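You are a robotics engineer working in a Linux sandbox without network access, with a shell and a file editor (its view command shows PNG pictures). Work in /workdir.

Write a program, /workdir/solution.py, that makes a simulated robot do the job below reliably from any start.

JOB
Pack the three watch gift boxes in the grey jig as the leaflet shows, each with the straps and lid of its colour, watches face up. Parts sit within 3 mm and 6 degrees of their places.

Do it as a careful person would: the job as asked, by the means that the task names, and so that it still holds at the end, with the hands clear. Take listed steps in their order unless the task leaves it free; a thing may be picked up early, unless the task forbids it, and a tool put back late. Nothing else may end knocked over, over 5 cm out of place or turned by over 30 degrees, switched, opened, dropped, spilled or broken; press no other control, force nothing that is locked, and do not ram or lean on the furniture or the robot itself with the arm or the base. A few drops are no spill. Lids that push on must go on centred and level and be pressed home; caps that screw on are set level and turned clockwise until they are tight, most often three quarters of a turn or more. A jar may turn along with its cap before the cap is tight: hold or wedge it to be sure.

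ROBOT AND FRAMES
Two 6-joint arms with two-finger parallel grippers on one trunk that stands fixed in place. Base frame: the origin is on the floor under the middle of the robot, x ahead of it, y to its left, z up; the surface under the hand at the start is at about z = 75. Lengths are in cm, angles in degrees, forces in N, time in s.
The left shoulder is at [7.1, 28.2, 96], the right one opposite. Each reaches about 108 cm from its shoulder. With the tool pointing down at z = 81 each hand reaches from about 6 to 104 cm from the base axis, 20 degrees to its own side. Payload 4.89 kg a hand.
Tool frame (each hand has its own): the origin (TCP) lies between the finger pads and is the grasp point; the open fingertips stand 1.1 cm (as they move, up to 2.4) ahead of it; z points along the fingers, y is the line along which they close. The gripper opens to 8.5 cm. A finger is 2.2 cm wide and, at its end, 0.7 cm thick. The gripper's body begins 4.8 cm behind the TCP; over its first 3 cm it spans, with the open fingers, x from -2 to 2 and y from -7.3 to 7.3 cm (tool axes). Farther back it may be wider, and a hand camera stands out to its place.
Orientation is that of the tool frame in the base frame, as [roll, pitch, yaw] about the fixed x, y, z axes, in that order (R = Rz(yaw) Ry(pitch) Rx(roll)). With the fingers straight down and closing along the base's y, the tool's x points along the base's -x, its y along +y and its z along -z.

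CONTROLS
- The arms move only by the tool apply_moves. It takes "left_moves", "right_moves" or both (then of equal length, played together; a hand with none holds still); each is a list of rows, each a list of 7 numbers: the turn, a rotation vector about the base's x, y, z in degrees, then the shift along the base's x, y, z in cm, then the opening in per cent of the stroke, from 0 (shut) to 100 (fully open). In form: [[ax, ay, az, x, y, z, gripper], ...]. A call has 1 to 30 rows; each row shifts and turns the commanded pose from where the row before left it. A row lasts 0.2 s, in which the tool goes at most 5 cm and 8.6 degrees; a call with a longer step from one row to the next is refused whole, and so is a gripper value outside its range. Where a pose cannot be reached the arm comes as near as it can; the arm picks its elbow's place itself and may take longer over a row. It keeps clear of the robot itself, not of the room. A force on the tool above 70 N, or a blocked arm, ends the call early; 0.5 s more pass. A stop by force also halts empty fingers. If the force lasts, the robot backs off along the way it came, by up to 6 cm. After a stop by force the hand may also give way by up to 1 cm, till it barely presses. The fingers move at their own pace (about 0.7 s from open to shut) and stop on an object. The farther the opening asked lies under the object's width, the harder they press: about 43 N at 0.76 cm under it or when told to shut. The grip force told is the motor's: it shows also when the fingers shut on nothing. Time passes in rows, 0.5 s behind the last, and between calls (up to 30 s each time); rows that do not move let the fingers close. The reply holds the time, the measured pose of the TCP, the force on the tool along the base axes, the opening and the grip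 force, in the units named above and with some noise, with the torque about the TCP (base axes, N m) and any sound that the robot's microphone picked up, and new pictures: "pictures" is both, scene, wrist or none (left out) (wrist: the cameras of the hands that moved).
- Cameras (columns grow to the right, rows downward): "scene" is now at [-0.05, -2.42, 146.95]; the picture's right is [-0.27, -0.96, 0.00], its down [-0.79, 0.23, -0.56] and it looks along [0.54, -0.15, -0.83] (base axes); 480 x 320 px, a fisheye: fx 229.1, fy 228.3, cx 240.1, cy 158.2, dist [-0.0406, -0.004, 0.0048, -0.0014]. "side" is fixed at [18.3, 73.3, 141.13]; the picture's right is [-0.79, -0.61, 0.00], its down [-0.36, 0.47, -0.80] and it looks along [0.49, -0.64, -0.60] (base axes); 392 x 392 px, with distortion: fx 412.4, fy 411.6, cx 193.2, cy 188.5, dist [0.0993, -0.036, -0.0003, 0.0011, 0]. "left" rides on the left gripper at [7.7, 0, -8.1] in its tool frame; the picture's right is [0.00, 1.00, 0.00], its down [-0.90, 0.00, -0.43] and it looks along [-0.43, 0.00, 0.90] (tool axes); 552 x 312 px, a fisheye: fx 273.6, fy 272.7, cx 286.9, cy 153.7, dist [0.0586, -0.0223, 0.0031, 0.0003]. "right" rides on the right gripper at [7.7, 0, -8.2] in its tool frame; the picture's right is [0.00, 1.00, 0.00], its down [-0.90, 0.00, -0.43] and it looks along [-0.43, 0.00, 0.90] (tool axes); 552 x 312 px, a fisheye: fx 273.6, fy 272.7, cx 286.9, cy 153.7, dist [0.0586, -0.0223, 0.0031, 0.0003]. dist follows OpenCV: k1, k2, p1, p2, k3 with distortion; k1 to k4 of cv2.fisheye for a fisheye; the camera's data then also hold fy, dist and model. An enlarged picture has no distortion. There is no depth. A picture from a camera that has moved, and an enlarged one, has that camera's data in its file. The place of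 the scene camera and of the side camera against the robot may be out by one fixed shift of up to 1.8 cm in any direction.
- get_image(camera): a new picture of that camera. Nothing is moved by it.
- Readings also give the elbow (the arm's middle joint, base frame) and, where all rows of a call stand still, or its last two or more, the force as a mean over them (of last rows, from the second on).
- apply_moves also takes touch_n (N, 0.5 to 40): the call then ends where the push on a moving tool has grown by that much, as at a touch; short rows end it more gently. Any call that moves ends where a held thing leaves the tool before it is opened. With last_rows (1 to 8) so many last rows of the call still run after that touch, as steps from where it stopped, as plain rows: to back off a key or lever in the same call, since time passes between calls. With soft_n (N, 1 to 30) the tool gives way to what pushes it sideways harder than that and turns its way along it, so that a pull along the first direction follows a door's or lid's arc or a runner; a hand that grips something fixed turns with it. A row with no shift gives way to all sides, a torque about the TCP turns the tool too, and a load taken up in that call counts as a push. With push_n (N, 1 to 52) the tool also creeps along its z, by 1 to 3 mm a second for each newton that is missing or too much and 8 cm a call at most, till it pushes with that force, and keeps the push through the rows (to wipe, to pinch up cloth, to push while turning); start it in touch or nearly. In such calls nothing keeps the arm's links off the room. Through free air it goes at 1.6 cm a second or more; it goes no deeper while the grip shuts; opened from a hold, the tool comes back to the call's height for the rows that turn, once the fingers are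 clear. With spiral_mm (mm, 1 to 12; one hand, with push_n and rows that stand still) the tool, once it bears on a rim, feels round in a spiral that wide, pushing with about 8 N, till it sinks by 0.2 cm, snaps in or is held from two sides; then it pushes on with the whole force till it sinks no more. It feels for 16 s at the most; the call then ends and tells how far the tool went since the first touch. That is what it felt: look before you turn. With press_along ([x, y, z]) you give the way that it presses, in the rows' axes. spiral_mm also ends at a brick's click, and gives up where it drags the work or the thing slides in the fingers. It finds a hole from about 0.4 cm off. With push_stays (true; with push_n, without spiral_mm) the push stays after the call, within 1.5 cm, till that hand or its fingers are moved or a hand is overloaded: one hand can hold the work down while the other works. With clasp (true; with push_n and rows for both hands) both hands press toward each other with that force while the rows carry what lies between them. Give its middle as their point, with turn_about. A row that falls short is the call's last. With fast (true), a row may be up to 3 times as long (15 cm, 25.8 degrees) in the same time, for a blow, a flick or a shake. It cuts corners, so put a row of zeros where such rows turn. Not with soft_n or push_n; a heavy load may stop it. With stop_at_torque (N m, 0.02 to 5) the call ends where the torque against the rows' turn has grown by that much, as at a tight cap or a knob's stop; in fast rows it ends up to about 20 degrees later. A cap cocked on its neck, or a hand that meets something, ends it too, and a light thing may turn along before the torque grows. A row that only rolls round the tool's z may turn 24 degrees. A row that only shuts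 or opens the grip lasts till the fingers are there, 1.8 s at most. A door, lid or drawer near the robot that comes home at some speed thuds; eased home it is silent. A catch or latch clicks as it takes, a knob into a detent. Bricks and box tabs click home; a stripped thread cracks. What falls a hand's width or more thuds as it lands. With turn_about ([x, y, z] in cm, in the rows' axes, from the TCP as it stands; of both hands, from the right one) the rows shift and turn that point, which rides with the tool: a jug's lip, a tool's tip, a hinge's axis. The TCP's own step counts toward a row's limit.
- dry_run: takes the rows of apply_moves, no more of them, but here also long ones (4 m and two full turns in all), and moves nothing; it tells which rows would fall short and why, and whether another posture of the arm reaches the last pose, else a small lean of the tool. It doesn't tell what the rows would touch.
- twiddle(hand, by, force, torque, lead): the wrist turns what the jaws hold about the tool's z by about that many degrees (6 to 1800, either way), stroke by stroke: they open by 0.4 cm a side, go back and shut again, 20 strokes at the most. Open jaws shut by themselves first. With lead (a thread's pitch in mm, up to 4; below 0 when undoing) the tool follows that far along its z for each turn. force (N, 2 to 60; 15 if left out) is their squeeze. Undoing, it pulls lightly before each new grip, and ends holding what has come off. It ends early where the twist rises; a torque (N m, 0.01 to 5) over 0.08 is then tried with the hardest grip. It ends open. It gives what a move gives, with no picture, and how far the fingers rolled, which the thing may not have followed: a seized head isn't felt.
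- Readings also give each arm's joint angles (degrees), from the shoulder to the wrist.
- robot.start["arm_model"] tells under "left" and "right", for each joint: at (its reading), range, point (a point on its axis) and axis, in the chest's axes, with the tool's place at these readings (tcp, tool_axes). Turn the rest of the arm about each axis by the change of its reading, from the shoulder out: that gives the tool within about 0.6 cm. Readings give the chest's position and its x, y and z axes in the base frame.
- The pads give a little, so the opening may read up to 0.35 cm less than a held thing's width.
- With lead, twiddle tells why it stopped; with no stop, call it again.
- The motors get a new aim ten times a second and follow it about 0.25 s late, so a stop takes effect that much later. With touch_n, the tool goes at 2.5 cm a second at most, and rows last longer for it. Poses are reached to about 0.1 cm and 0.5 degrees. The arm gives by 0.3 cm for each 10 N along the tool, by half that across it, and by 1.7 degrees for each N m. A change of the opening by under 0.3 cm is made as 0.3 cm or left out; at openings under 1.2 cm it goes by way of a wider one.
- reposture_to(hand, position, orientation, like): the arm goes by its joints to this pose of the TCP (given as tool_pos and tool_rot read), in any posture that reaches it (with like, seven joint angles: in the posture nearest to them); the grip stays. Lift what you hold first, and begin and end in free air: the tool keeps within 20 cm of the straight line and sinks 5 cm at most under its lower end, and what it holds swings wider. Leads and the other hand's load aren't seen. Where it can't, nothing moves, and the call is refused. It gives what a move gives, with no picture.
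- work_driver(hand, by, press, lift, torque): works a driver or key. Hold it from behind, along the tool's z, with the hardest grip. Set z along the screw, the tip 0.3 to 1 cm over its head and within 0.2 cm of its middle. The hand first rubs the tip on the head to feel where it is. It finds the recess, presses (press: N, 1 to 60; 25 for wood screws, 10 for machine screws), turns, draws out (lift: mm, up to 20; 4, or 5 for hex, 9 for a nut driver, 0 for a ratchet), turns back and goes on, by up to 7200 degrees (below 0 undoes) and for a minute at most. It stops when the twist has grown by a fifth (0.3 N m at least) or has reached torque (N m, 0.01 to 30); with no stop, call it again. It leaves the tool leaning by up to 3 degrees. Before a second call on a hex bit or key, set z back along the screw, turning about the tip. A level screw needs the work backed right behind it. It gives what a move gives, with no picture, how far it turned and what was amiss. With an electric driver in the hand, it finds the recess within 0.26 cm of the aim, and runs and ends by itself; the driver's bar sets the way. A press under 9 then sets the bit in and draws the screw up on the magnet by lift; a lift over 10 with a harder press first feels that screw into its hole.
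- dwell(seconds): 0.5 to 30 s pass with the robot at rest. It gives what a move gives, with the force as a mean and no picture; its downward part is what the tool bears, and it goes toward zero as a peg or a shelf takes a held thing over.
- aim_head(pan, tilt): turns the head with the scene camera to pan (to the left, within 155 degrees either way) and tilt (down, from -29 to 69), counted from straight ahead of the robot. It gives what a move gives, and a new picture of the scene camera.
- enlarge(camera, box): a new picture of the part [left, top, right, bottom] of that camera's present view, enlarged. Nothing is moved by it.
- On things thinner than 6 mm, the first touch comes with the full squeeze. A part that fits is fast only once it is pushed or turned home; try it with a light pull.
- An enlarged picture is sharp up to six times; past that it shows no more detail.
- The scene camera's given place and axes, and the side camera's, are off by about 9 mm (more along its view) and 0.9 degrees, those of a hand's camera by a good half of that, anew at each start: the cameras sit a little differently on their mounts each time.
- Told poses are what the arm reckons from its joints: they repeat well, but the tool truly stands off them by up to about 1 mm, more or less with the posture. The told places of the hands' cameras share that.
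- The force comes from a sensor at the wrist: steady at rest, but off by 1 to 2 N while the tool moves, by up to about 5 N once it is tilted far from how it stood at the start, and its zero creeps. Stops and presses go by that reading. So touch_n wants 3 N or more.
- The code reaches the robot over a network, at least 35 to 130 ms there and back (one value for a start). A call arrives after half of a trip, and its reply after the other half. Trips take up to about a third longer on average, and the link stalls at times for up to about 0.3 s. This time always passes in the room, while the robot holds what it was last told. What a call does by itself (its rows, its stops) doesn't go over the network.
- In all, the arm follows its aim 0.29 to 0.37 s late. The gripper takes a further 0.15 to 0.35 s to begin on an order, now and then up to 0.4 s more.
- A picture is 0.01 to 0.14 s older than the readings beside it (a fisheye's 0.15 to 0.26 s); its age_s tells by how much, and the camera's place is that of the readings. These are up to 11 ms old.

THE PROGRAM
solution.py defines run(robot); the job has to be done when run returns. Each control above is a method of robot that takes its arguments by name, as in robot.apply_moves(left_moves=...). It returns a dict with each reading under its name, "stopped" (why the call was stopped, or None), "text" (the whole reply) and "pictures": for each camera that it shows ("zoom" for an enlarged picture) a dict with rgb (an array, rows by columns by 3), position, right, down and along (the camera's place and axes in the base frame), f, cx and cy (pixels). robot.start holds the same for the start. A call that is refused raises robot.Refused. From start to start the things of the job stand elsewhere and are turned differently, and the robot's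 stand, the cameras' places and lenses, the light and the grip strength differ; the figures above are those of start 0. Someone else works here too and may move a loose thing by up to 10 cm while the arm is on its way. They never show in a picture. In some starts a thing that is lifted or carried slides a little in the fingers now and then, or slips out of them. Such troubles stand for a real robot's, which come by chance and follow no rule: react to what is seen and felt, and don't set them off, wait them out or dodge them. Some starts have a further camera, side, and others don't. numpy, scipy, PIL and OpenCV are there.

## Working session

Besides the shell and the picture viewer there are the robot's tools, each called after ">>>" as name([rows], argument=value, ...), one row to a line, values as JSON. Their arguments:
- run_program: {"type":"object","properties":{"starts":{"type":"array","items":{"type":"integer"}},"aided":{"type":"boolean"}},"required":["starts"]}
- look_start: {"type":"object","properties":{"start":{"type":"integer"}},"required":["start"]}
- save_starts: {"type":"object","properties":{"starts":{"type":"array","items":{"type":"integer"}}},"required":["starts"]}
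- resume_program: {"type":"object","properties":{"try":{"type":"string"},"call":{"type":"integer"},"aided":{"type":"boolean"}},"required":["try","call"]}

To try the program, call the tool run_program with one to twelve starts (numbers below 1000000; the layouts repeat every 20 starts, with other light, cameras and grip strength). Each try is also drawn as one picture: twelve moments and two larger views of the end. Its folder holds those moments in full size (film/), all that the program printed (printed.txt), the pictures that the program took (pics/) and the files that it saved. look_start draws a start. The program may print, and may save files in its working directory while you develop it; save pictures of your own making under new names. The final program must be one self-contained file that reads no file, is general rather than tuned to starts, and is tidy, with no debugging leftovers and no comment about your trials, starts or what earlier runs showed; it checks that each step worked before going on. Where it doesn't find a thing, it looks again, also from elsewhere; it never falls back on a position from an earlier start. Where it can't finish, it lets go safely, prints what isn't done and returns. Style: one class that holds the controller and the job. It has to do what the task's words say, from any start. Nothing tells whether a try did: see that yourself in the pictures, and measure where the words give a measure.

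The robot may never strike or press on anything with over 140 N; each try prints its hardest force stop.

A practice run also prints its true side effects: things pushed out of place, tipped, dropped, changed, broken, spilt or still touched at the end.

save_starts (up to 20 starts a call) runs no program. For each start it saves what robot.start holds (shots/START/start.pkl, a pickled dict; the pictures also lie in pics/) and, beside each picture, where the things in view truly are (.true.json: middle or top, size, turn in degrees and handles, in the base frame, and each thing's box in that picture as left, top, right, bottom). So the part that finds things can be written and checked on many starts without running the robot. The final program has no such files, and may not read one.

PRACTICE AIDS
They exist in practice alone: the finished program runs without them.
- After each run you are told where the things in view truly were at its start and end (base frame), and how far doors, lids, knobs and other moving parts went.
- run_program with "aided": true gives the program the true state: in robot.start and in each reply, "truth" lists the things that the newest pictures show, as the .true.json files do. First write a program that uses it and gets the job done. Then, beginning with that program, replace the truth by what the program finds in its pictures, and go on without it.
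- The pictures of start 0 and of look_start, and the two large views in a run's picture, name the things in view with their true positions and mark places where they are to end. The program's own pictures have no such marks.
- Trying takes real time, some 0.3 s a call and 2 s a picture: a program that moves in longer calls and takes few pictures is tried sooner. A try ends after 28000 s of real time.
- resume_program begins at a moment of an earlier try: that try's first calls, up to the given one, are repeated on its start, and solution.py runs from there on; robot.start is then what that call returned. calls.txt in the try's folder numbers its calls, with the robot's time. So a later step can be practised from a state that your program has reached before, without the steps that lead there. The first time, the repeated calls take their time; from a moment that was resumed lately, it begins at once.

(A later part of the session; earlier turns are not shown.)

```bash
cd /workdir && cat part_ctrl.py
```

```text
# ---------------------------------------------------------------- the arms

ARM_BASE_X, ARM_BASE_Y, SHOULDER_Z = 6.0, 42.0, 96.0
ARM_LENGTH, WRIST_HEIGHT, WRIST_BACK, WRIST_ASIDE = 81.4, 24.2, 10.0, 13.4
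SIDE = {'left': 1, 'right': -1}


def wrap(angle):
    return (angle + 180) % 360 - 180


def arm_heading(hand, where):
    """The yaw of the plane in which the arm bends when its hand is at this pose."""
    x, y = carry(where, (0, 0, WRIST_HEIGHT))[:2] - (ARM_BASE_X, SIDE[hand] * ARM_BASE_Y)
    return np.degrees(np.arctan2(y, x) + SIDE[hand] * np.arcsin(min(WRIST_ASIDE / np.hypot(x, y), 1)))


def stretch(hand, where):
    """The share of the arm's length that this pose takes."""
    plane = pose(ARM_BASE_X, SIDE[hand] * ARM_BASE_Y, SHOULDER_Z, arm_heading(hand, where))
    local = np.linalg.inv(plane) @ where
    wrist, up = carry(local, (0, 0, WRIST_HEIGHT))[[0, 2]], local[[0, 2], 2]
    return np.linalg.norm(wrist + WRIST_BACK * np.array([-up[1], up[0]]) / np.linalg.norm(up)) / ARM_LENGTH


def unwound(hand, where):
    """The pose's coordinates, with the yaw that the wrist can turn to without winding up."""
    values, heading = coordinates(where), arm_heading(hand, where)
    values[3] = heading + wrap(values[3] - heading)
    return values


def reachable(hand, where):
    return stretch(hand, where) < 0.988 and abs(unwound(hand, where)[3] - arm_heading(hand, where)) < 171


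def raised(where, height):
    return pose(z=height) @ where


def hand_points(gap):
    """Points on the outside of the fingers, the gripper, its camera and the wrist, in the hand's frame."""
    inner, tip = gap / 2, -tip_reach(gap)
    parts = [corners((-half_x, half_x), np.linspace(-half_y, half_y, 9), (z,))
             for half_x, half_y, z in ((1.1, inner + 0.8, tip), (1.6, inner + 2.4, tip + 3.6), (2.2, inner + 3.2, 4.5))]
    parts.append(corners(np.linspace(-10.5, -4.5, 5), (-2.6, 0, 2.6), (5.5, 11)))
    angles = np.radians(np.arange(0, 360, 20))
    parts += [np.c_[radius * np.cos(angles), radius * np.sin(angles), np.full(len(angles), z)]
              for radius, z in ((4.2, 7.5), (5.0, 14), (6.0, 19), (6.0, 26))]
    return np.vstack(parts)


# ---------------------------------------------------------------- the job

# seat: the height of the packed part over the jig's plate.  rim: that of what lies under the fingertips then.
# depth: how far the fingertips reach down the part's side.  on: the part that takes it.  along: its place there.
STEPS = {
    'bottom': SimpleNamespace(seat=0.0, rim=0.55, depth=1.15, on=None, along=0.0, coloured=True, turns=(0, 180)),
    'straps': SimpleNamespace(seat=0.15, rim=1.9, depth=0.45, on='bottom', along=0.0, coloured=True, turns=(0,)),
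    'inlay': SimpleNamespace(seat=1.15, rim=1.9, depth=0.95, on='bottom', along=0.0, coloured=False, turns=(0,)),
    'watch': SimpleNamespace(seat=2.65, rim=3.15, depth=0.7, on='inlay', along=POCKETS['watch'][0], coloured=False,
                             turns=(0,)),
    'charger': SimpleNamespace(seat=2.65, rim=3.15, depth=0.55, on='inlay', along=POCKETS['charger'][0], coloured=False,
                               turns=range(0, 360, 15)),
    'lid': SimpleNamespace(seat=1.9, rim=1.9, depth=1.4, on='inlay', along=0.0, coloured=True, turns=(0, 180)),
}
SQUEEZE = 0.2
TOUCH = 4.0
HOVER = 7.0
ATTEMPTS = 8


class Packer:
    """Drives the two arms and packs the boxes."""

    def __init__(self, robot):
        self.robot = robot
        self.reading = robot.start
        self.opening = {hand: STROKE for hand in HANDS}
        self.lens = {hand: robot.start['pictures'][hand] for hand in HANDS}
        self.mount = {hand: np.linalg.inv(self.where(hand)) @ self.camera_of(self.lens[hand]) for hand in HANDS}
        self.correction = {hand: np.eye(4) for hand in HANDS}
        self.jig = {}
        self.leaflet = None
        self.floor = TABLE_Z
        self.active = None
        self.held = None
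        self.loose = []
        self.nests = []

    # ------------------------------------------------------------ moving

    def where(self, hand):
        matrix = pose(*self.reading[hand + '_tool_pos'], *self.reading[hand + '_tool_rot'][::-1])
        matrix[:3, :3] = matrix[:3, :3] @ TOOL_TO_HAND
        return matrix

    def move(self, hand, goals, speed=4.5, rest=0, **options):
        """Goes straight from goal to goal, at most speed cm a row.  False if something stopped the arm."""
        track = [unwound(hand, self.where(hand))]
        for goal in goals:
            start, change = track[-1], unwound(hand, goal) - track[-1]
            count = int(np.ceil(max(np.linalg.norm(change[:3]) / speed, np.abs(change[3:]).sum() / 8.0, 0.5)))
            paces = np.array([0.4] + [1.0] * count + [0.4] if count > 1 and speed > 1 else [1.0] * count)
            track += [start + change * part for part in np.cumsum(paces) / paces.sum()]
        poses = [pose(*values) for values in track + track[-1:] * rest]
        rows = [[*Rotation.from_matrix(b[:3, :3] @ a[:3, :3].T).as_rotvec(degrees=True), *(b[:3, 3] - a[:3, 3]),
                 100 * self.opening[hand] / STROKE] for a, b in zip(poses, poses[1:])]
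        for first in range(0, len(rows), 30):
            self.reading = self.robot.apply_moves(**{hand + '_moves': np.round(rows[first:first + 30], 5).tolist()},
                                                  **options)
            if self.reading['stopped']:
                if 'as much as was asked' not in self.reading['stopped']: print('   STOP', self.reading['stopped'], self.reading[hand + '_tool_pos'], self.reading[hand + '_finger_gap'], self.reading[hand + '_grip_force'], self.reading['t'])  #DBG
                return False
        return np.linalg.norm(self.where(hand)[:3, 3] - poses[-1][:3, 3]) < 0.6

    def settle(self, hand, goal):
        """Takes out what is left of the way to a pose that has just been moved to."""
        for _ in range(3):
            miss = offset(goal, self.where(hand))
            if np.hypot(*miss[:2]) < 0.025 and np.abs(miss[3:]).max() < 0.25:
                break
            if not self.move(hand, [goal], rest=1):
                return False
        return True

    def set_opening(self, hand, gap):
        self.opening[hand] = min(gap, STROKE)
        row = [0, 0, 0, 0, 0, 0, 100 * self.opening[hand] / STROKE]
        self.reading = self.robot.apply_moves(**{hand + '_moves': [row] * 3})

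    def leaflet_gap(self, where, gap, load=()):
        """How far the hand at this pose, and the points of its load, stay off the leaflet."""
        if self.leaflet is None:
            return np.inf
        points = np.vstack([hand_points(gap), np.reshape(load, (-1, 3))])
        x, y, z = carry(np.linalg.inv(self.leaflet) @ where, points).T
        front = (z * LEAFLET_LEAN - x * LEAFLET_HEIGHT) / np.hypot(LEAFLET_LEAN, LEAFLET_HEIGHT)
        return np.max([front, np.abs(y) - LEAFLET_HALF_WIDTH, z - LEAFLET_HEIGHT], 0).min()

    def load_points(self):
        return carry(self.held.grip, SHAPES[self.held.kind].points[::4]) if self.held else np.zeros((0, 3))

    def travel_height(self, hand):
        """The lowest height of the TCP at which the hand and its load pass over all the parts."""
        tops = [SHAPES['lid'].height] + [where[2, 3] + SHAPES[kind].height
                                         for nest in self.nests for kind, where in nest.packed.items()]
        hanging = max([tip_reach(self.opening[hand]) + 0.5, *-self.load_points()[:, 2]])
        return self.floor + max(tops) + hanging + 1.8

    def travel(self, hand, goal):
        """Goes up, across and down to a pose, round the leaflet if that is in the way."""
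        self.take_turn(hand)
        start, end = unwound(hand, self.where(hand)), unwound(hand, goal)
        up, over = start.copy(), end.copy()
        up[2] = over[2] = max(start[2], end[2], self.travel_height(hand))
        gaps = [self.leaflet_gap(pose(*values), self.opening[hand], self.load_points())
                for values in np.linspace(up, over, 30)]
        stops = [up, over, end]
        if min(gaps) < min(gaps[0] - 0.2, gaps[-1] - 0.2, 2.5):
            safe = carry(self.leaflet, corners((-13,), (-30, 30), (0,)))[:, 0].min()
            stops[1:1] = [np.r_[min(values[0], safe), values[1:]] for values in (up, over)]
        stops = [b for a, b in zip([start] + stops, stops) if np.abs(b - a).max() > 0.02] or [end]
        return self.move(hand, [pose(*values) for values in stops], speed=3.5 if self.held else 4.8, rest=2)

    def take_turn(self, hand):
        """Gets the other arm out of the way before this one works."""
        if self.active not in (None, hand):
            self.park(self.active)
        self.active = hand

    def park(self, hand):
        self.active = hand
        self.travel(hand, pose(48, SIDE[hand] * 48, max(98, self.where(hand)[2, 3])))
        self.active = None

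    # ------------------------------------------------------------ looking

    @staticmethod
    def camera_of(picture):
        matrix = pose(*picture['position'])
        matrix[:3, :3] = Rotation.from_matrix(np.c_[picture['right'], picture['down'], picture['along']]).as_matrix()
        return matrix

    def look(self, hand, points=None):
        """An enlarged picture from the hand's camera: of the square that holds these points, or the largest."""
        lens = self.lens[hand]
        height, width = lens['rgb'].shape[:2]
        middle, half = np.array([lens['cx'], height / 2]), height / 2
        if points is not None:
            local = carry(np.linalg.inv(self.where(hand) @ self.mount[hand] @ self.correction[hand]), points)
            aside = np.linalg.norm(local[:, :2], axis=1, keepdims=True) + 1e-9
            angle = np.arctan2(aside, local[:, 2:])
            pixels = local[:, :2] / aside * angle * (1 + lens['dist'][0] * angle ** 2) * lens['f'] + (lens['cx'], lens['cy'])
            middle, half = (pixels.min(0) + pixels.max(0)) / 2, np.clip(np.ptp(pixels, axis=0).max() / 2 + 8, 50, half)
        middle = np.clip(middle, half, (width - half, height - half))
        picture = self.robot.enlarge(camera=hand, box=[int(v) for v in (*(middle - half), *(middle + half))])
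        picture = picture['pictures']['zoom']
        rgb, told = np.asarray(picture['rgb'], np.float32), self.camera_of(picture)
        view = SimpleNamespace(rgb=rgb, colours=colour_maps(rgb), told=told, f=picture['f'], name=hand,
                               centre=np.array([picture['cx'], picture['cy']]) - 0.5,
                               hand=told @ np.linalg.inv(self.mount[hand]), gap=self.reading[hand + '_finger_gap'])
        self.register(view)
        self.dbg_view(view)  #DBG
        return view

    def register(self, view):
        """Gives a picture its corrected camera and marks what the fingers and the leaflet hide."""
        view.camera = view.told @ self.correction[view.name]
        fingers = [carry(view.hand, block) for block in finger_blocks(view.gap)]
        calibrated = not np.allclose(self.correction[view.name], np.eye(4))
        hidden = cover(view, fingers, 0.12 if calibrated else 0.6)
        if self.leaflet is not None and calibrated:
            block = leaflet_block(self.leaflet)
            if (carry(np.linalg.inv(view.camera), block)[:, 2] > 2).all():
                hidden |= cover(view, [block])
        hidden[:3] = hidden[-3:] = hidden[:, :3] = hidden[:, -3:] = True
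        view.clear = (~hidden).astype(np.float32)

    def hand_for(self, point):
        if self.active and abs(point[1]) < 8 and stretch(self.active, pose(point[0], point[1], 86)) < 0.9:
            return self.active
        return 'left' if point[1] > 0 else 'right'

    def look_down_at(self, point, height, yaw=0.0):
        """A wide picture of the table round a point, from this height or, near the leaflet, from higher up."""
        hand = self.hand_for(point)
        goal = pose(point[0], point[1], height, yaw) @ pose(5.5 - 0.14 * (height + 9 - self.floor), pitch=12)
        while self.leaflet_gap(goal, STROKE) < 3 or stretch(hand, goal) > 0.975:
            goal = pose(x=-1) @ goal
        self.opening[hand] = STROKE
        self.travel(hand, goal)
        return self.look(hand)

    def note_parts(self, view, middle=None, radius=30):
        """Brings the list of loose parts up to date with a picture, and returns those that it shows."""
        if middle is None:
            middle = carry(view.hand, (4, 0, 0))[:2]
        found = [part for part in find_parts(view, middle, radius, self.floor) if self.on_table(part.pose[:3, 3])]
        for part in found:
            part.distance = np.linalg.norm(view.camera[:3, 3] - part.pose[:3, 3])
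        self.loose = [old for old in self.loose if not any(covers(part, old.pose[:3, 3]) for part in found)] + found
        return found

    def on_table(self, point):
        """Whether a place is neither on the jig nor under the leaflet."""
        x, y, _ = carry(np.linalg.inv(self.jig[self.active or HANDS[0]]), point)
        behind, aside, _ = carry(np.linalg.inv(self.leaflet), point)
        return outline_distance(x + PLATE_SHIFT, y, JIG.length / 2, JIG.width / 2) > 0 and (
            behind < 0 or abs(aside) > LEAFLET_HALF_WIDTH)

    # ------------------------------------------------------------ getting to know the table

    def survey(self):
        """Finds the jig and the leaflet, calibrates both cameras on the jig and lists the loose parts."""
        for hand in HANDS:
            self.move(hand, [raised(self.where(hand), max(106 - self.where(hand)[2, 3], 0.1))])
        self.park('right')
        views, fixtures = [], None
        for shift in (0, 10):
            for side in (1, -1):
                for x, y in ((42, 48), (62, 48), (82, 48), (82, 17), (62, 17), (42, 17)):
                    views.append(self.look_down_at((x + shift, side * (y - shift / 2)), 106))
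            fixtures = find_fixtures(views)
            if fixtures:
                break
        if not fixtures:
            raise RuntimeError('the jig and the leaflet were not found')
        jig, self.leaflet = fixtures
        print('fixtures', coordinates(jig).round(1), coordinates(self.leaflet).round(1))  #DBG
        for hand in HANDS[::-1]:
            jig_views = self.calibrate(hand, jig)
        self.floor = np.mean([self.jig[hand][2, 3] for hand in HANDS])
        self.read_tags(jig_views)
        rough, self.leaflet = self.leaflet, None
        for view in views:
            self.register(view)
        self.leaflet = locate(LEAFLET, views + jig_views, raised(rough, self.floor - rough[2, 3]),
                              (1, 1, 0, 3, 0, 0), (3, 3, 0, 4, 0, 0))[0]
        for view in views + jig_views[:1]:
            self.register(view)
            self.note_parts(view)
        print('leaflet', coordinates(self.leaflet).round(1), len(self.loose), [(p.kind[:3], p.colour, *p.pose[:2, 3].round(1).tolist()) for p in self.loose])  #DBG

    def calibrate(self, hand, jig):
        """Finds the camera's true place on the hand and the jig's exact pose, as this arm reckons it."""
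< truncated lines 289-384 >
...if (turn, shift, lean) in refused or not all(reachable(hand, p) for p in poses):
                        continue
                    packing = min(abs(coordinates(nest @ pose(yaw=t) @ local)[3]) for t in step.turns)
                    tight = max(stretch(hand, p) for p in poses) - 0.965
                    for margin in (0.55, 0.3):
                        gap = shape.width + 2 * margin
                        cost = (abs(coordinates(where)[3]) / 90 + packing / 180 + 0.8 * abs(shift) + 0.3 * abs(lean)
                                + 150 * max(tight, 0) + 4 * (0.55 - margin) + 15 * max(0.45 - room(where, gap), 0)
                                + 10 * max(1.5 - self.leaflet_gap(where, gap), 0) ** 2)
                        options.append(SimpleNamespace(cost=cost, pose=where, gap=gap, key=(turn, shift, lean)))
                    if tight < 0 and self.leaflet_gap(where, shape.width + 1) > 1.5:
                        break
        options = [option for option in options if self.leaflet_gap(option.pose, option.gap) > 0.3]
        return min(options, key=lambda option: option.cost, default=None)

    def finger_room(self, view, part):
        """A function that tells how much bare table the picture shows round the fingertips of a grasp."""
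        own = cover(view, [carry(part.pose, SHAPES[part.kind].points)], 0.15)
        free = np.maximum(view.colours['green'], own | (view.clear < 1)).astype(np.float32)
        top = top_view([SimpleNamespace(**{**vars(view), 'colours': {'free': free}})], ['free'], self.floor,
                       part.pose[:2, 3], 9, 0.1)
        blocked = cv2.blur((1 - top.layers[..., 0]) * top.layers[..., 1], (3, 3)) > 0.6
        distance = distance_transform_edt(~blocked) - distance_transform_edt(blocked) if blocked.any() else None

        def room(where, gap):
            if distance is None:
                return 1.0
            ys = gap / 2 + np.array([0, 0.4, PAD_THICKNESS + 0.2])
            tips = carry(where, corners(np.linspace(-1, 1, 5) * PAD_HALF_WIDTH, np.r_[ys, -ys], (-tip_reach(gap),)))
            cells = np.clip(np.rint((tips[:, :2] - top.points[0, 0, :2]) / top.cell).astype(int), 0, len(blocked) - 1)
            return max(distance[cells[:, 0], cells[:, 1]].min() * top.cell, -0.5)

        return room

    def look_at_part(self, hand, part):
        """Looks at a loose part from where the hand is.  Returns the picture and the part as it lies now, if it does."""
        shape = SHAPES[part.kind]
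        view = self.look(hand, carry(part.pose, corners(np.array([-1, 1]) * (shape.length / 2 + 2),
                                                        np.array([-1, 1]) * (shape.width / 2 + 3), (0, shape.height))))
        self.loose = [other for other in self.loose if other is not part]
        found = [other for other in self.note_parts(view, part.pose[:2, 3], 10)
                 if (other.kind, other.colour) == (part.kind, part.colour)]
        return view, min(found, key=lambda other: np.linalg.norm(other.pose[:2, 3] - part.pose[:2, 3]), default=None)

    def pick(self, part):
        """Takes a part and lifts it.  False if it was gone or could not be held."""
        shape, refused = SHAPES[part.kind], []
        choices = sorted(HANDS, key=lambda hand: hand != self.hand_for(part.pose[:2, 3]))
        hand, grasp = next(((h, g) for h in choices for g in [self.plan_grasp(h, part)] if g), (None, None))
        for _ in range(6):
            if grasp is None:
                return False
            self.opening[hand] = shape.width + 2.0
            self.travel(hand, raised(grasp.pose, HOVER))
            place = part.pose[:2, 3]
            view, part = self.look_at_part(hand, part)
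            if part is None:
                print('   part not there')  #DBG
                self.note_parts(self.look_down_at(place, 96))
                return False
            if part.kind == 'charger':
                part.pose = pose(*part.pose[:3, 3])
            grasp = self.plan_grasp(hand, part, view, refused)
            if grasp is None:
                return False
            print('   seen', hand, coordinates(part.pose).round(2)[:4], round(part.support, 2), round(part.match, 2), 'grasp', grasp.key, round(grasp.gap, 1), round(grasp.cost, 1))  #DBG
            change = offset(view.hand, raised(grasp.pose, HOVER))
            if np.linalg.norm(change[:3]) > 3.5 or np.abs(change[3:]).max() > 25:
                continue
            self.opening[hand] = grasp.gap
            lowest = self.floor + SHAPES['lid'].height + tip_reach(grasp.gap) + 0.6
            above = raised(grasp.pose, max(lowest - grasp.pose[2, 3], STEPS[part.kind].depth + 0.8))
            self.move(hand, [above], rest=2)
            if not self.still_there(hand, part):
                continue
            if not self.move(hand, [grasp.pose], speed=0.35, touch_n=TOUCH + 1):
                refused.append(grasp.key)
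                self.move(hand, [raised(grasp.pose, HOVER)])
                continue
            if self.grip(hand, part):
                return True
            self.set_opening(hand, grasp.gap + 0.5)
            self.move(hand, [raised(grasp.pose, HOVER)])
        return False

    def still_there(self, hand, part):
        shape = SHAPES[part.kind]
        view = self.look(hand, carry(part.pose, solid(part.kind)))
        where, support = locate(shape, [view], part.pose, (0.2, 0.2, 0.1, 2 * (part.kind != 'charger'), 0, 0),
                                (0.4, 0.4, 0, 0, 0, 0))
        change = offset(part.pose, where)
        print('   still', change.round(2)[:4], round(support, 2))  #DBG
        return support > 0.5 * part.support and np.abs(change[:2]).max() < 0.2 and abs(change[3]) < 4

    def grip(self, hand, part):
        """Closes the fingers on a part and notes how it sits in them."""
        shape = SHAPES[part.kind]
        self.set_opening(hand, shape.width - SQUEEZE)
        view = self.look(hand, carry(part.pose, solid(part.kind)))
        where, support = locate(shape, [view], part.pose, (0.2, 0.2, 0, 3 * (part.kind != 'charger'), 0, 0),
                                (0.4, 0.4, 0, 4 * (part.kind != 'charger'), 0, 0))
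        grip = np.linalg.inv(view.hand) @ where
        print('   grip', self.reading[hand + '_finger_gap'], self.reading[hand + '_grip_force'], coordinates(grip).round(2), round(support, 2), self.reading[hand + '_ft_force'])  #DBG
        if self.reading[hand + '_grip_force'] < 3 or support < 0.25:
            return False
        self.held = SimpleNamespace(kind=part.kind, colour=part.colour, grip=grip, first_grip=grip, first_fit=None)
        self.held.first_fit = self.fit_held(view)[0]
        self.loose = [other for other in self.loose if other is not part]
        return self.move(hand, [raised(self.where(hand), 1.0)], speed=0.5)

    def fit_held(self, view):
        """The held part's pose in the hand, all six coordinates fitted, and the share of its edges found."""
        kind = self.held.kind
        where, support = locate(SHAPES[kind], [view], view.hand @ self.held.grip,
                                (0.5, 0.2, 0.4, 3 * (kind != 'charger'), 5, 1), (0.8, 0, 0.6, 0, 7, 0))
        return np.linalg.inv(view.hand) @ where, support

    # ------------------------------------------------------------ packing

    def base_of(self, hand, nest, kind):
        """The pose of the part, or of the nest, that takes this kind of part."""
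        on = STEPS[kind].on
        return self.jig[hand] @ (nest.packed[on] if on else nest.place)

    def seat_of(self, hand, nest, kind, base=None):
        """Where a part of this kind belongs."""
        x, y, _, yaw, _, _ = coordinates(self.base_of(hand, nest, kind) if base is None else base)
        return pose(x, y, self.jig[hand][2, 3] + PLATE_HEIGHT + STEPS[kind].seat, yaw) @ pose(STEPS[kind].along)

    def hand_pose_for(self, hand, seat):
        """The hand's pose that puts the held part in its seat, turned the handiest of the ways it may lie."""
        poses = [seat @ pose(yaw=turn) @ np.linalg.inv(self.held.grip) for turn in STEPS[self.held.kind].turns]
        return min(poses, key=lambda where: abs(coordinates(where)[3]) + 1000 * (not reachable(hand, where)))

    def aim(self, hand, nest):
        """From just over the nest, measures the held part and what takes it.  Returns the seat, or None."""
        kind = self.held.kind
        shape, on = SHAPES[kind], STEPS[kind].on
        seat = self.seat_of(hand, nest, kind)
        goal = self.hand_pose_for(hand, seat)
        ahead = carry(np.linalg.inv(goal), seat[:3, 3])[0]
        goal = goal @ pose(np.clip(ahead + 2.7, 0, 5) if shape.length > 5 and on else 0)
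        if not self.travel(hand, raised(goal, self.travel_height(hand) + 0.2 - goal[2, 3])):
            return None
        base = self.base_of(hand, nest, kind)
        wanted = [carry(self.where(hand) @ self.held.grip, solid(kind)), carry(base, solid(on or kind))]
        view = self.look(hand, np.vstack(wanted))
        fit, support = self.fit_held(view)
        slide = offset(self.held.first_fit, fit)
        print('   held', slide.round(2), round(support, 2), 'first', offset(self.held.first_grip, self.held.first_fit).round(2), self.reading[hand + '_grip_force'])  #DBG
        if support < 0.25:
            return None
        if np.abs(slide[:3]).max() > 0.06 or np.abs(slide[3:]).max() > (0.6 if shape.length > 5 else 2.5):
            self.held.grip = self.held.first_grip @ np.linalg.inv(self.held.first_fit) @ fit
        else:
            self.held.grip = self.held.first_grip
        if on:
            view.clear *= ~cover(view, [carry(view.hand @ self.held.grip, shape.points)], 0.1)
            found, support = locate(SHAPES[on], [view], base, (0.1, 0.1, 0, 0.15, 0, 0), (0.3, 0.3, 0, 0, 0, 0),
                                    SHAPES[on].height - 0.1)
            print('   base', offset(base, found).round(2)[[0, 1, 3]], round(support, 2))  #DBG
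            if support > 0.3:
                base = found
        return self.seat_of(hand, nest, kind, base)

    def put_in(self, hand, nest):
        """Lowers the held part into its place, feeling round a little if it catches, and lets go."""
        kind = self.held.kind
        step = STEPS[kind]
        plate = self.jig[hand][2, 3] + PLATE_HEIGHT
        entry = max([0.6] + [where[2, 3] - PLATE_HEIGHT + SHAPES[other].height for other, where in nest.packed.items()
                             if other == step.on or kind == 'lid']) - step.seat
        for dx, dy in ((0, 0), (0, 0), (0.08, 0), (-0.08, 0), (0, 0.08), (0, -0.08), (0.08, 0.08), (-0.08, -0.08)):
            seat = self.aim(hand, nest)
            if seat is None:
                return False
            goal = self.hand_pose_for(hand, seat @ pose(dx, dy))
            tips = carry(goal, np.vstack(finger_blocks(self.opening[hand])))[:, 2].min()
            short = max(plate + step.rim + 0.08 - tips, 0)
            above = raised(goal, entry + 0.3)
            if not (self.move(hand, [above], speed=1.5, rest=1) and self.settle(hand, above)):
                continue
            self.move(hand, [raised(goal, short or -0.2)], speed=0.15, touch_n=TOUCH)
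            left = self.where(hand)[2, 3] - goal[2, 3]
            print('   down', offset(goal, self.where(hand)).round(2), 'short', round(short, 2), bool(self.reading['stopped']), self.reading[hand + '_ft_force'], self.reading[hand + '_grip_force'])  #DBG
            if left < short + 0.15:
                self.release(hand)
                return True
            self.move(hand, [above], speed=0.5)
        return False

    def release(self, hand):
        self.set_opening(hand, SHAPES[self.held.kind].width + 0.9)
        self.held = None
        self.move(hand, [raised(self.where(hand), 2.5)], speed=0.9)

    def inspect(self, hand, nest, kind):
        """Measures a part that has been put in.  Returns it, or None if it isn't there, and whether it sits right."""
        shape, step = SHAPES[kind], STEPS[kind]
        seat = self.seat_of(hand, nest, kind)
        facing = 180 * (abs(offset(seat, self.where(hand))[3]) > 120)
        self.opening[hand] = 7.0
        views = []
        for aside in (0,) if shape.length > 5 else (-3, 3):
            self.travel(hand, seat @ pose(yaw=facing) @ pose(0, aside, shape.height + HOVER))
            views.append(self.look(hand, carry(seat @ np.diag([1.2, 1.4, 1, 1]), solid(kind))))
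        turning = kind != 'charger'
        where, support = locate(shape, views, seat, (0.3, 0.3, 0.3, 3 * turning, 4, 4), (0.7, 0.7, 0.5, 5 * turning, 0, 0),
                                max(step.rim - step.seat, 0.1))
        part = judge(views[0], kind, nest.colour if step.coloured else None, where, support)
        miss = offset(seat, where)
        print('   inspect', miss.round(2), round(support, 2), part and round(part.match, 2))  #DBG
        tilt = 1.5 if shape.length > 5 else 5
        return part, bool(part and np.abs(miss[:3]).max() < 0.2 and abs(miss[3]) < 4 and np.abs(miss[4:]).max() < tilt)

    def pack(self, nest, kind):
        """Gets one part into its place.  False if that can't be done."""
        colour = nest.colour if STEPS[kind].coloured else None
        for _ in range(ATTEMPTS):
            print(kind, nest.colour, self.reading['t'])  #DBG
            part = self.find(kind, colour)
            if part is None:
                return False
            if not self.pick(part):
                if self.held:
                    return False
                continue
            hand = self.active
            if not self.put_in(hand, nest):
                return False
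            part, seated = self.inspect(hand, nest, kind)
            if not part:
                return False
            nest.packed[kind] = np.linalg.inv(self.jig[hand]) @ part.pose
            return True
        return False

    def run(self):
        try:
            self.survey()
            for kind in STEPS:
                for nest in self.nests:
                    if not self.pack(nest, kind):
                        raise RuntimeError('the %s of the %s box could not be packed' % (kind, nest.colour))
            print('All three boxes are packed.')
        except (RuntimeError, self.robot.Refused) as trouble:
            print('Not done:', trouble)
        if self.active:
            self.park(self.active)

    def dbg_view(self, view):  #DBG
        import pickle  #DBG
        self.dbg_n = getattr(self, 'dbg_n', 0) + 1  #DBG
        print('   [v%d]' % self.dbg_n, end='')  #DBG
        with open('views.pkl', 'ab') as f:  #DBG
            pickle.dump(dict(n=self.dbg_n, view={k: v for k, v in vars(view).items() if k not in ('rgb', 'colours', 'clear')}, held=self.held, jig=self.jig, leaflet=self.leaflet, nests=self.nests, correction=self.correction, loose=self.loose, t=self.reading['t']), f)  #DBG


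def run(robot):
    Packer(robot).run()
```

```bash
cd /workdir && sed -n 283,392p part_ctrl.py
```

```text
            self.register(view)
            self.note_parts(view)
        print('leaflet', coordinates(self.leaflet).round(1), len(self.loose), [(p.kind[:3], p.colour, *p.pose[:2, 3].round(1).tolist()) for p in self.loose])  #DBG

    def calibrate(self, hand, jig):
        """Finds the camera's true place on the hand and the jig's exact pose, as this arm reckons it."""
        above = jig @ pose(-2, 0, 20)
        self.opening[hand] = STROKE
        views = []
        for goal in (above, above @ pose(yaw=85), above @ pose(yaw=-85),
                     jig @ pose(0, -NEST_PITCH, 10), jig @ pose(0, NEST_PITCH, 10)):
            self.travel(hand, goal)
            views.append(self.look(hand))
        jig = raised(jig, self.feel_plate(hand, jig) - PLATE_HEIGHT - jig[2, 3])

        plate = corners((-8, 7), (-14, 14), (PLATE_HEIGHT,))
        apparent = []
        for view in views[:3]:
            guess = search_edges(JIG, [view], jig, np.array([3.5, 3.5, 3, 4, 0, 0]))
            guess = locate(JIG, [view], guess, (1, 1, 1, 2, 1, 1), (1, 1, 1, 1.5, 0, 0))[0]
            apparent.append(carry(np.linalg.inv(view.camera) @ guess, plate))

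        def split(values):
            return pose(*values[:6]), jig @ pose(values[6], values[7], 0, values[8])

        def misses(values):
            correction, where = split(values)
            return np.concatenate([(carry(view.told @ correction, points) - carry(where, plate)).ravel()
                                   for view, points in zip(views, apparent)] + [0.05 * values[:6]])

        def scene(values):
            correction, where = split(values)
            return [(SimpleNamespace(**{**vars(view), 'camera': view.told @ correction}), where) for view in views]

        values = least_squares(misses, np.zeros(9), loss='soft_l1', f_scale=0.2).x
        values, support = fit_edges(JIG, scene, values, np.ones(9), (0.3, 0.15, 0.08, 0.05, 0.04))
        print('calibration', hand, values.round(2), round(support, 2), coordinates(split(values)[1]).round(2))  #DBG
        if support < 0.3:
            raise RuntimeError('the %s camera could not be calibrated on the jig' % hand)
        self.correction[hand], self.jig[hand] = split(values)
        for view in views:
            self.register(view)
        return views

    def feel_plate(self, hand, jig):
        """The height of the jig's plate, by a light touch."""
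        self.opening[hand] = 3.0
        touch = jig @ pose(z=PLATE_HEIGHT + tip_reach(3.0))
        self.travel(hand, raised(touch, 4))
        self.move(hand, [raised(touch, 0.6)], speed=0.3, touch_n=TOUCH)
        if self.move(hand, [raised(touch, -2)], speed=0.1, touch_n=TOUCH):
            raise RuntimeError('the jig was not where it seemed to be')
        height = self.where(hand)[2, 3] - tip_reach(self.reading[hand + '_finger_gap'])
        self.move(hand, [raised(touch, 5)])
        return height

    def read_tags(self, views):
        """Gives each nest the colour of its tag."""
        places = (NEST_PITCH, 0.0, -NEST_PITCH)
        tags = np.stack([corners(TAG_X + np.linspace(-0.3, 0.3, 4), y + np.linspace(-2, 2, 9), (PLATE_HEIGHT,))
                         for y in places])
        amounts = sum(np.stack([sample(view.colours[colour], project(view, carry(self.jig[view.name], tags))).mean(1)
                                for colour in COLOURS], 1) for view in views)
        order = max(permutations(range(3)), key=lambda order: amounts[range(3), order].sum())
        self.nests = [SimpleNamespace(colour=COLOURS[k], place=pose(0, y, PLATE_HEIGHT), packed={})
                      for k, y in zip(order, places)]

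    def find(self, kind, colour):
        """A loose part of this kind; looks over the table again if none is known."""
        def known():
            return [part for part in self.loose if part.kind == kind and part.colour == colour]

        if not known():
            middle = self.jig[HANDS[0]][:2, 3]
            places = [middle + (x, y) for x in (-20, -3, 14, 28) for y in (-50, -30, -10, 10, 30, 50)]
            places = [point for point in places if point[0] < self.leaflet[0, 3]
                      or abs(point[1] - self.leaflet[1, 3]) > LEAFLET_HALF_WIDTH]
            for yaw in (0, 35):
                left = list(places)
                while left and not known():
                    here = self.where(self.active or HANDS[0])[:2, 3]
                    point = left.pop(int(np.argmin([np.linalg.norm(point - here) for point in left])))
                    self.note_parts(self.look_down_at(point, 96, -yaw * np.sign(point[1])))
        return min(known(), key=lambda part: getattr(part, 'failures', 0), default=None)

    # ------------------------------------------------------------ picking

    def plan_grasp(self, hand, part, view=None, refused=()):
        """The best way to take a part so that it can also be packed; with a picture, the fingers' room counts."""
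        shape, step = SHAPES[part.kind], STEPS[part.kind]
        room = self.finger_room(view, part) if view else lambda where, gap: 1.0
        nest = self.jig[hand] @ pose(z=PLATE_HEIGHT + step.seat)
        options = []
        for turn in range(0, 360, 15 if part.kind == 'charger' else 180):
            for shift in (0, -1, 1, -2, 2, -3, 3) if shape.length > 5 else (0,):
                for lean in (0, -6, 6, -12, 12, -18, 18, -24, 24):
                    tip = tip_reach(shape.width - SQUEEZE)
                    lift = PAD_HALF_WIDTH * abs(np.sin(np.radians(lean)))
                    local = pose(shift, 0, shape.height - step.depth + lift, turn, lean) @ pose(z=tip)
                    where = part.pose @ local
                    poses = where, raised(where, HOVER)
                    if (turn, shift, lean) in refused or not all(reachable(hand, p) for p in poses):
                        continue
                    packing = min(abs(coordinates(nest @ pose(yaw=t) @ local)[3]) for t in step.turns)
                    tight = max(stretch(hand, p) for p in poses) - 0.965
                    for margin in (0.55, 0.3):
                        gap = shape.width + 2 * margin
                        cost = (abs(coordinates(where)[3]) / 90 + packing / 180 + 0.8 * abs(shift) + 0.3 * abs(lean)
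                                + 150 * max(tight, 0) + 4 * (0.55 - margin) + 15 * max(0.45 - room(where, gap), 0)
                                + 10 * max(1.5 - self.leaflet_gap(where, gap), 0) ** 2)
```

```bash
cd /workdir && cat off.py ov.py mont.py gaps.py; ls runs runs/008_start1; cat runs/008_start1/printed.txt | cut -c1-260
```

```text
import json,glob,cv2,numpy as np
from mont import mont
def load(f):
    j=json.load(open(f.replace('.png','.json')))
    p={k:(np.array(v) if isinstance(v,list) else v) for k,v in j.items()}
    p['rgb']=cv2.imread(f)[:,:,::-1].copy(); return p
def proj(pic,P):
    d=np.asarray(P,float)-pic['position']; x,y,z=d@pic['right'],d@pic['down'],d@pic['along']
    if 'dist' not in pic: return np.stack([pic['cx']+pic['f']*x/z,pic['cy']+pic['f']*y/z],-1)
    r=np.hypot(x,y)+1e-9; th=np.arctan2(r,z); k=pic['dist']
    td=th*(1+k[0]*th**2+k[1]*th**4+k[2]*th**6+k[3]*th**8)
    return np.stack([pic['cx']+pic['f']*td*x/r,pic['cy']+pic['fy']*td*y/r],-1)
def rect(pic,x0,x1,y0,y1,z,s,grid=0):
    X,Y=np.meshgrid(np.arange(x1,x0,-s),np.arange(y1,y0,-s),indexing='ij')
    uv=(proj(pic,np.stack([X,Y,X*0+z],-1))-0.5).astype(np.float32)
    im=cv2.remap(pic['rgb'][:,:,::-1],uv[...,0],uv[...,1],cv2.INTER_CUBIC)
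    if grid:
        for x in np.arange(np.ceil(x0),x1,grid): 
            r=int(round((x1-x)/s)); im[min(r,len(im)-1),::4]=(0,0,255); cv2.putText(im,'%g'%x,(0,r),0,.4,(0,255,255))
        for y in np.arange(np.ceil(y0),y1,grid):
            c=int(round((y1-y)/s)); im[::4,min(c,im.shape[1]-1)]=(0,0,255); cv2.putText(im,'%g'%y,(c,10),0,.4,(0,255,255))
    return im
from scipy.spatial.transform import Rotation as Rot
def corr(p,c):
    A=np.stack([p['right'],p['down'],p['along']],1); U,_,V=np.linalg.svd(A); A=U@V
    B=A@Rot.from_rotvec(c[3:6],degrees=True).as_matrix()
    return dict(p,position=p['position']+A@c[:3],right=B[:,0],down=B[:,1],along=B[:,2])
def local(pic,c,yaw,z,hx,hy,s,grid=1):
    # top view in the thing's frame: x right, y up
    X,Y=np.meshgrid(np.arange(-hx,hx,s),np.arange(hy,-hy,-s))
    a=np.radians(yaw); W=np.stack([c[0]+X*np.cos(a)-Y*np.sin(a),c[1]+X*np.sin(a)+Y*np.cos(a),X*0+z],-1)
    uv=(proj(pic,W)-0.5).astype(np.float32)
    im=cv2.remap(pic['rgb'][:,:,::-1],uv[...,0],uv[...,1],cv2.INTER_CUBIC)
    if grid:
        for y in np.arange(-np.floor(hy),hy,grid):
            r=int(round((hy-y)/s)); im[min(r,len(im)-1),::5]=(0,0,255); cv2.putText(im,'%g'%y,(0,r),0,.4,(0,255,255))
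        for x in np.arange(-np.floor(hx),hx,grid):
            k=int(round((x+hx)/s)); im[::5,min(k,im.shape[1]-1)]=(0,0,255); cv2.putText(im,'%g'%x,(k,10),0,.4,(0,255,255))
    return im
from part_vision import *
import json,glob
from mont import mont
def mkview(f,gap=8.5,cal=np.zeros(6)):
    j=json.load(open(f.replace('.png','.json')));rgb=cv2.imread(f)[:,:,::-1].astype(np.float32)
    cam=np.eye(4);cam[:3,:3]=Rotation.from_matrix(np.c_[j['right'],j['down'],j['along']]).as_matrix();cam[:3,3]=j['position']
    M=np.eye(4);M[:3,:3]=np.c_[[0,1,0],[.903,0,.4295],[.4295,0,-.903]];M[:3,3]=(-7.7,0,8.1)
    v=SimpleNamespace(rgb=rgb,camera=cam@pose(*cal),told=cam,f=j['f'],centre=np.array([j['cx'],j['cy']])-.5,hand=cam@np.linalg.inv(M),colours=colour_maps(rgb))
    v.clear=(~cover(v,[carry(v.hand,b) for b in finger_blocks(gap)],.35)).astype(np.float32)
    return v
def show(v): 
    im=v.rgb[:,:,::-1].astype(np.uint8).copy()
    c,_=cv2.findContours((v.clear<.5).astype(np.uint8),0,1);cv2.drawContours(im,c,-1,(0,255,255),1);return im
def classes(v):
    col={'green':(0,90,0),'blue':(255,60,0),'pink':(180,100,255),'brown':(0,130,200),'white':(255,255,255),'black':(0,0,0)}
    return np.clip(sum(v.colours[k][...,None]*np.array(c) for k,c in col.items()),0,255).astype(np.uint8)
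def draw(im,v,shape,T,col=(0,0,255),k=1):
    s=carry(np.linalg.inv(T),v.camera[:3,3])-shape.points
    seen=((s*shape.above).sum(1)>0)!=((s*shape.below).sum(1)>0)
    for u in project(v,carry(T,shape.points[seen])):
        u=(u+.5)*k-.5
        if abs(u).max()<5000: cv2.circle(im,(int(round(u[0]*8)),int(round(u[1]*8))),5,col,-1,cv2.LINE_AA,3)
import sys,cv2,numpy as np
def mont(ims,cols,out='/workdir/v.png',w=None):
    ims=[cv2.imread(i) if isinstance(i,str) else i for i in ims]
    if w: ims=[cv2.resize(i,(w,int(i.shape[0]*w/i.shape[1])),interpolation=cv2.INTER_AREA if w<i.shape[1] else cv2.INTER_CUBIC) for i in ims]
    H=max(i.shape[0] for i in ims);W=max(i.shape[1] for i in ims)
    ims=[np.pad(i if i.ndim==3 else np.dstack([i]*3),((0,H-i.shape[0]),(0,W-i.shape[1]),(0,0))) for i in ims]
    while len(ims)%cols: ims.append(ims[0]*0)
    cv2.imwrite(out,np.vstack([np.hstack(ims[i:i+cols]) for i in range(0,len(ims),cols)]))
if __name__=='__main__':
    mont(sys.argv[3:],int(sys.argv[1]),w=int(sys.argv[2]) or None)
import json,glob,numpy as np
def truth(s):
    th={}
    for f in glob.glob(f'/workdir/shots/{s%20}/pics/*.true.json'):
        for t in json.load(open(f))['things']: th[(t['name'],tuple(t['centre']))]=t
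    return list(th.values())
def outline(t):
    a=np.radians(t['yaw']);R=np.array([[np.cos(a),-np.sin(a)],[np.sin(a),np.cos(a)]]);w,l=np.array(t['size'][:2])/2
    u=np.linspace(-1,1,40)
    P=np.vstack([np.c_[u*w,u*0+l],np.c_[u*w,u*0-l],np.c_[u*0+w,u*l],np.c_[u*0-w,u*l]])
    if 'charger' in t['name']: P=P/np.linalg.norm(P,axis=1)[:,None]*w
    return P@R.T+t['centre'][:2]
if __name__=='__main__':
  for s in range(20):
    T=truth(s);O=[outline(t) for t in T]
    g=sorted((round(float(np.linalg.norm(O[i][:,None]-O[j],axis=2).min()),1),T[i]['name'][-6:],T[j]['name'][-6:]) for i in range(len(T)) for j in range(i))
    r=max((round(float(np.hypot(t['centre'][0]-6,abs(t['centre'][1])-42))),t['name'][-6:],t['centre'][:2]) for t in T)
    print(s,g[:2],r)
runs:
002_start1
003_start1
004_start1
005_start1
006_start1
007_start20
007_start21
007_start22
008_start1

runs/008_start1:
calls.txt
film
film.png
pics
printed.txt
solution.py
views.pkl
   [v1]   [v2]   [v3]   [v4]   [v5]   [v6]   [v7]   [v8]   [v9]   [v10]   [v11]   [v12]fixtures [62.3 -0.4 75.   0.   0.   0. ] [79.5 -8.9 75.   2.   0.   0. ]
   [v13]   [v14]   [v15]   [v16]   [v17]calibration right [-0.22 -0.26  0.72 -0.03 -0.34 -0.53  0.23  0.38 -0.05] 0.79 [ 6.258e+01 -2.000e-02  7.500e+01 -5.000e-02  0.000e+00  0.000e+00]
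   [v18]   [v19]   [v20]   [v21]   [v22]calibration left [ 0.1   0.4   0.06 -0.32  0.6   0.03  0.25  0.29 -0.02] 0.78 [ 6.260e+01 -1.100e-01  7.494e+01 -2.000e-02  0.000e+00  0.000e+00]
leaflet [79.5 -8.4 75.   1.7  0.   0. ] 18 [('bot', 'pink', 49.9, 45.5), ('lid', 'black', 81.2, 37.7), ('lid', 'blue', 65.6, 33.7), ('bot', 'blue', 48.4, 20.1), ('bot', 'black', 45.4, 31.8), ('bot', 'pink', 71.8, 16.6), ('wat', None, 48.2, -4.6), ('wat', None,
bottom black 113.1
   [v23]   seen left [45.31 31.7  74.83  1.2 ] 0.72 0.7 grasp (0, 0, 0) 6.5 0.0
   [v24]   still [-0.   -0.01 -0.01 -0.01] 0.76
   [v25]   grip 5.35 2.6 [ 0.   -0.14 -2.83 -0.09 -0.25  0.04] 0.66 [0.1, -0.2, 0.8]
   [v26]   seen left [45.33 31.53 74.81  1.2 ] 0.7 0.7 grasp (0, 0, 0) 6.5 0.0
   [v27]   still [ 0.01  0.01 -0.    0.02] 0.76
   [v28]   grip 5.35 3.0 [ 0.02 -0.14 -2.79 -0.06 -0.07  0.04] 0.68 [-0.4, -0.3, 0.5]
   [v29]   held [ 0.02  0.    0.05 -0.04 -0.49 -0.24] 0.75 first [-0.02 -0.   -0.05 -0.05  0.37  0.17] 2.5
   down [ 0.06  0.01 -0.05 -0.15 -0.17  0.04] short 0 False [-0.3, 0.0, 3.8] 3.9
   [v30]   inspect [-0.    0.01 -0.11  0.01 -0.09  0.11] 0.89 0.7
bottom pink 160.5
   [v31]   seen left [49.9  45.48 74.89  5.25] 0.84 0.7 grasp (0, 0, 0) 6.5 0.1
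   [v32]   still [-0.01 -0.02 -0.04 -0.03] 0.86
   [v33]   grip 5.35 3.0 [-0.03 -0.13 -2.87 -0.08 -0.07  0.01] 0.71 [-0.2, -0.2, 0.6]
   [v34]   held [ 0.01  0.   -0.01  0.   -0.11  0.09] 0.83 first [ 0.02 -0.   -0.05 -0.01 -0.21  0.02] 2.8
   down [ 0.02 -0.02 -0.14  0.04  0.23  0.11] short 0 False [-0.7, 0.0, 2.9] 3.3
   [v35]   inspect [ 0.03 -0.01 -0.14  0.1  -0.01  0.07] 0.84 0.69
bottom blue 189.1
   [v36]   seen left [ 48.19  20.12  74.8  173.05] 0.84 0.7 grasp (180, 0, 0) 6.5 0.1
   [v37]   still [-0.01  0.02  0.05  0.01] 0.87
   [v38]   grip 5.35 3.3 [ 4.000e-02 -1.400e-01 -2.850e+00 -1.799e+02 -1.300e-01  2.000e-02] 0.76 [-0.5, -0.1, 0.3]
   [v39]   held [-0.02  0.03  0.01 -0.01  0.32  1.3 ] 0.84 first [-0.   -0.03  0.    0.02  0.04 -1.37] 3.4
   down [ 0.04 -0.05 -0.06 -0.09 -0.09 -0.02] short 0 False [0.2, 0.2, 3.2] 3.5
   [v40]   inspect [ 0.01 -0.01 -0.13 -0.11 -0.14  0.16] 0.84 0.68
straps black 215.0
   [v41]   seen right [ 57.12 -42.33  74.89 -59.96] 0.9 0.93 grasp (0, 0, 0) 5.6 0.7
   [v42]   still [-0.01  0.02 -0.01  0.01] 0.92
   [v43]   grip 4.49 3.4 [ 0.07  0.03 -2.78  0.18  0.12 -0.19] 0.81 [0.5, -0.3, -0.1]
   [v44]   held [ 0.   -0.   -0.01 -0.03 -0.18 -0.26] 0.88 first [ 0.03  0.   -0.07 -0.08 -0.52 -0.03] 3.1
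   base [-0.03  0.05 -0.02] 0.86
   down [-0.02  0.    1.3   0.14 -0.08  0.01] short 1.28 False [0.0, 0.3, -0.7] 3.7
   [v45]   inspect [-0.  0.  0.  0.  0.  0.] 0.0 None
Not done: the straps of the black box could not be packed
```

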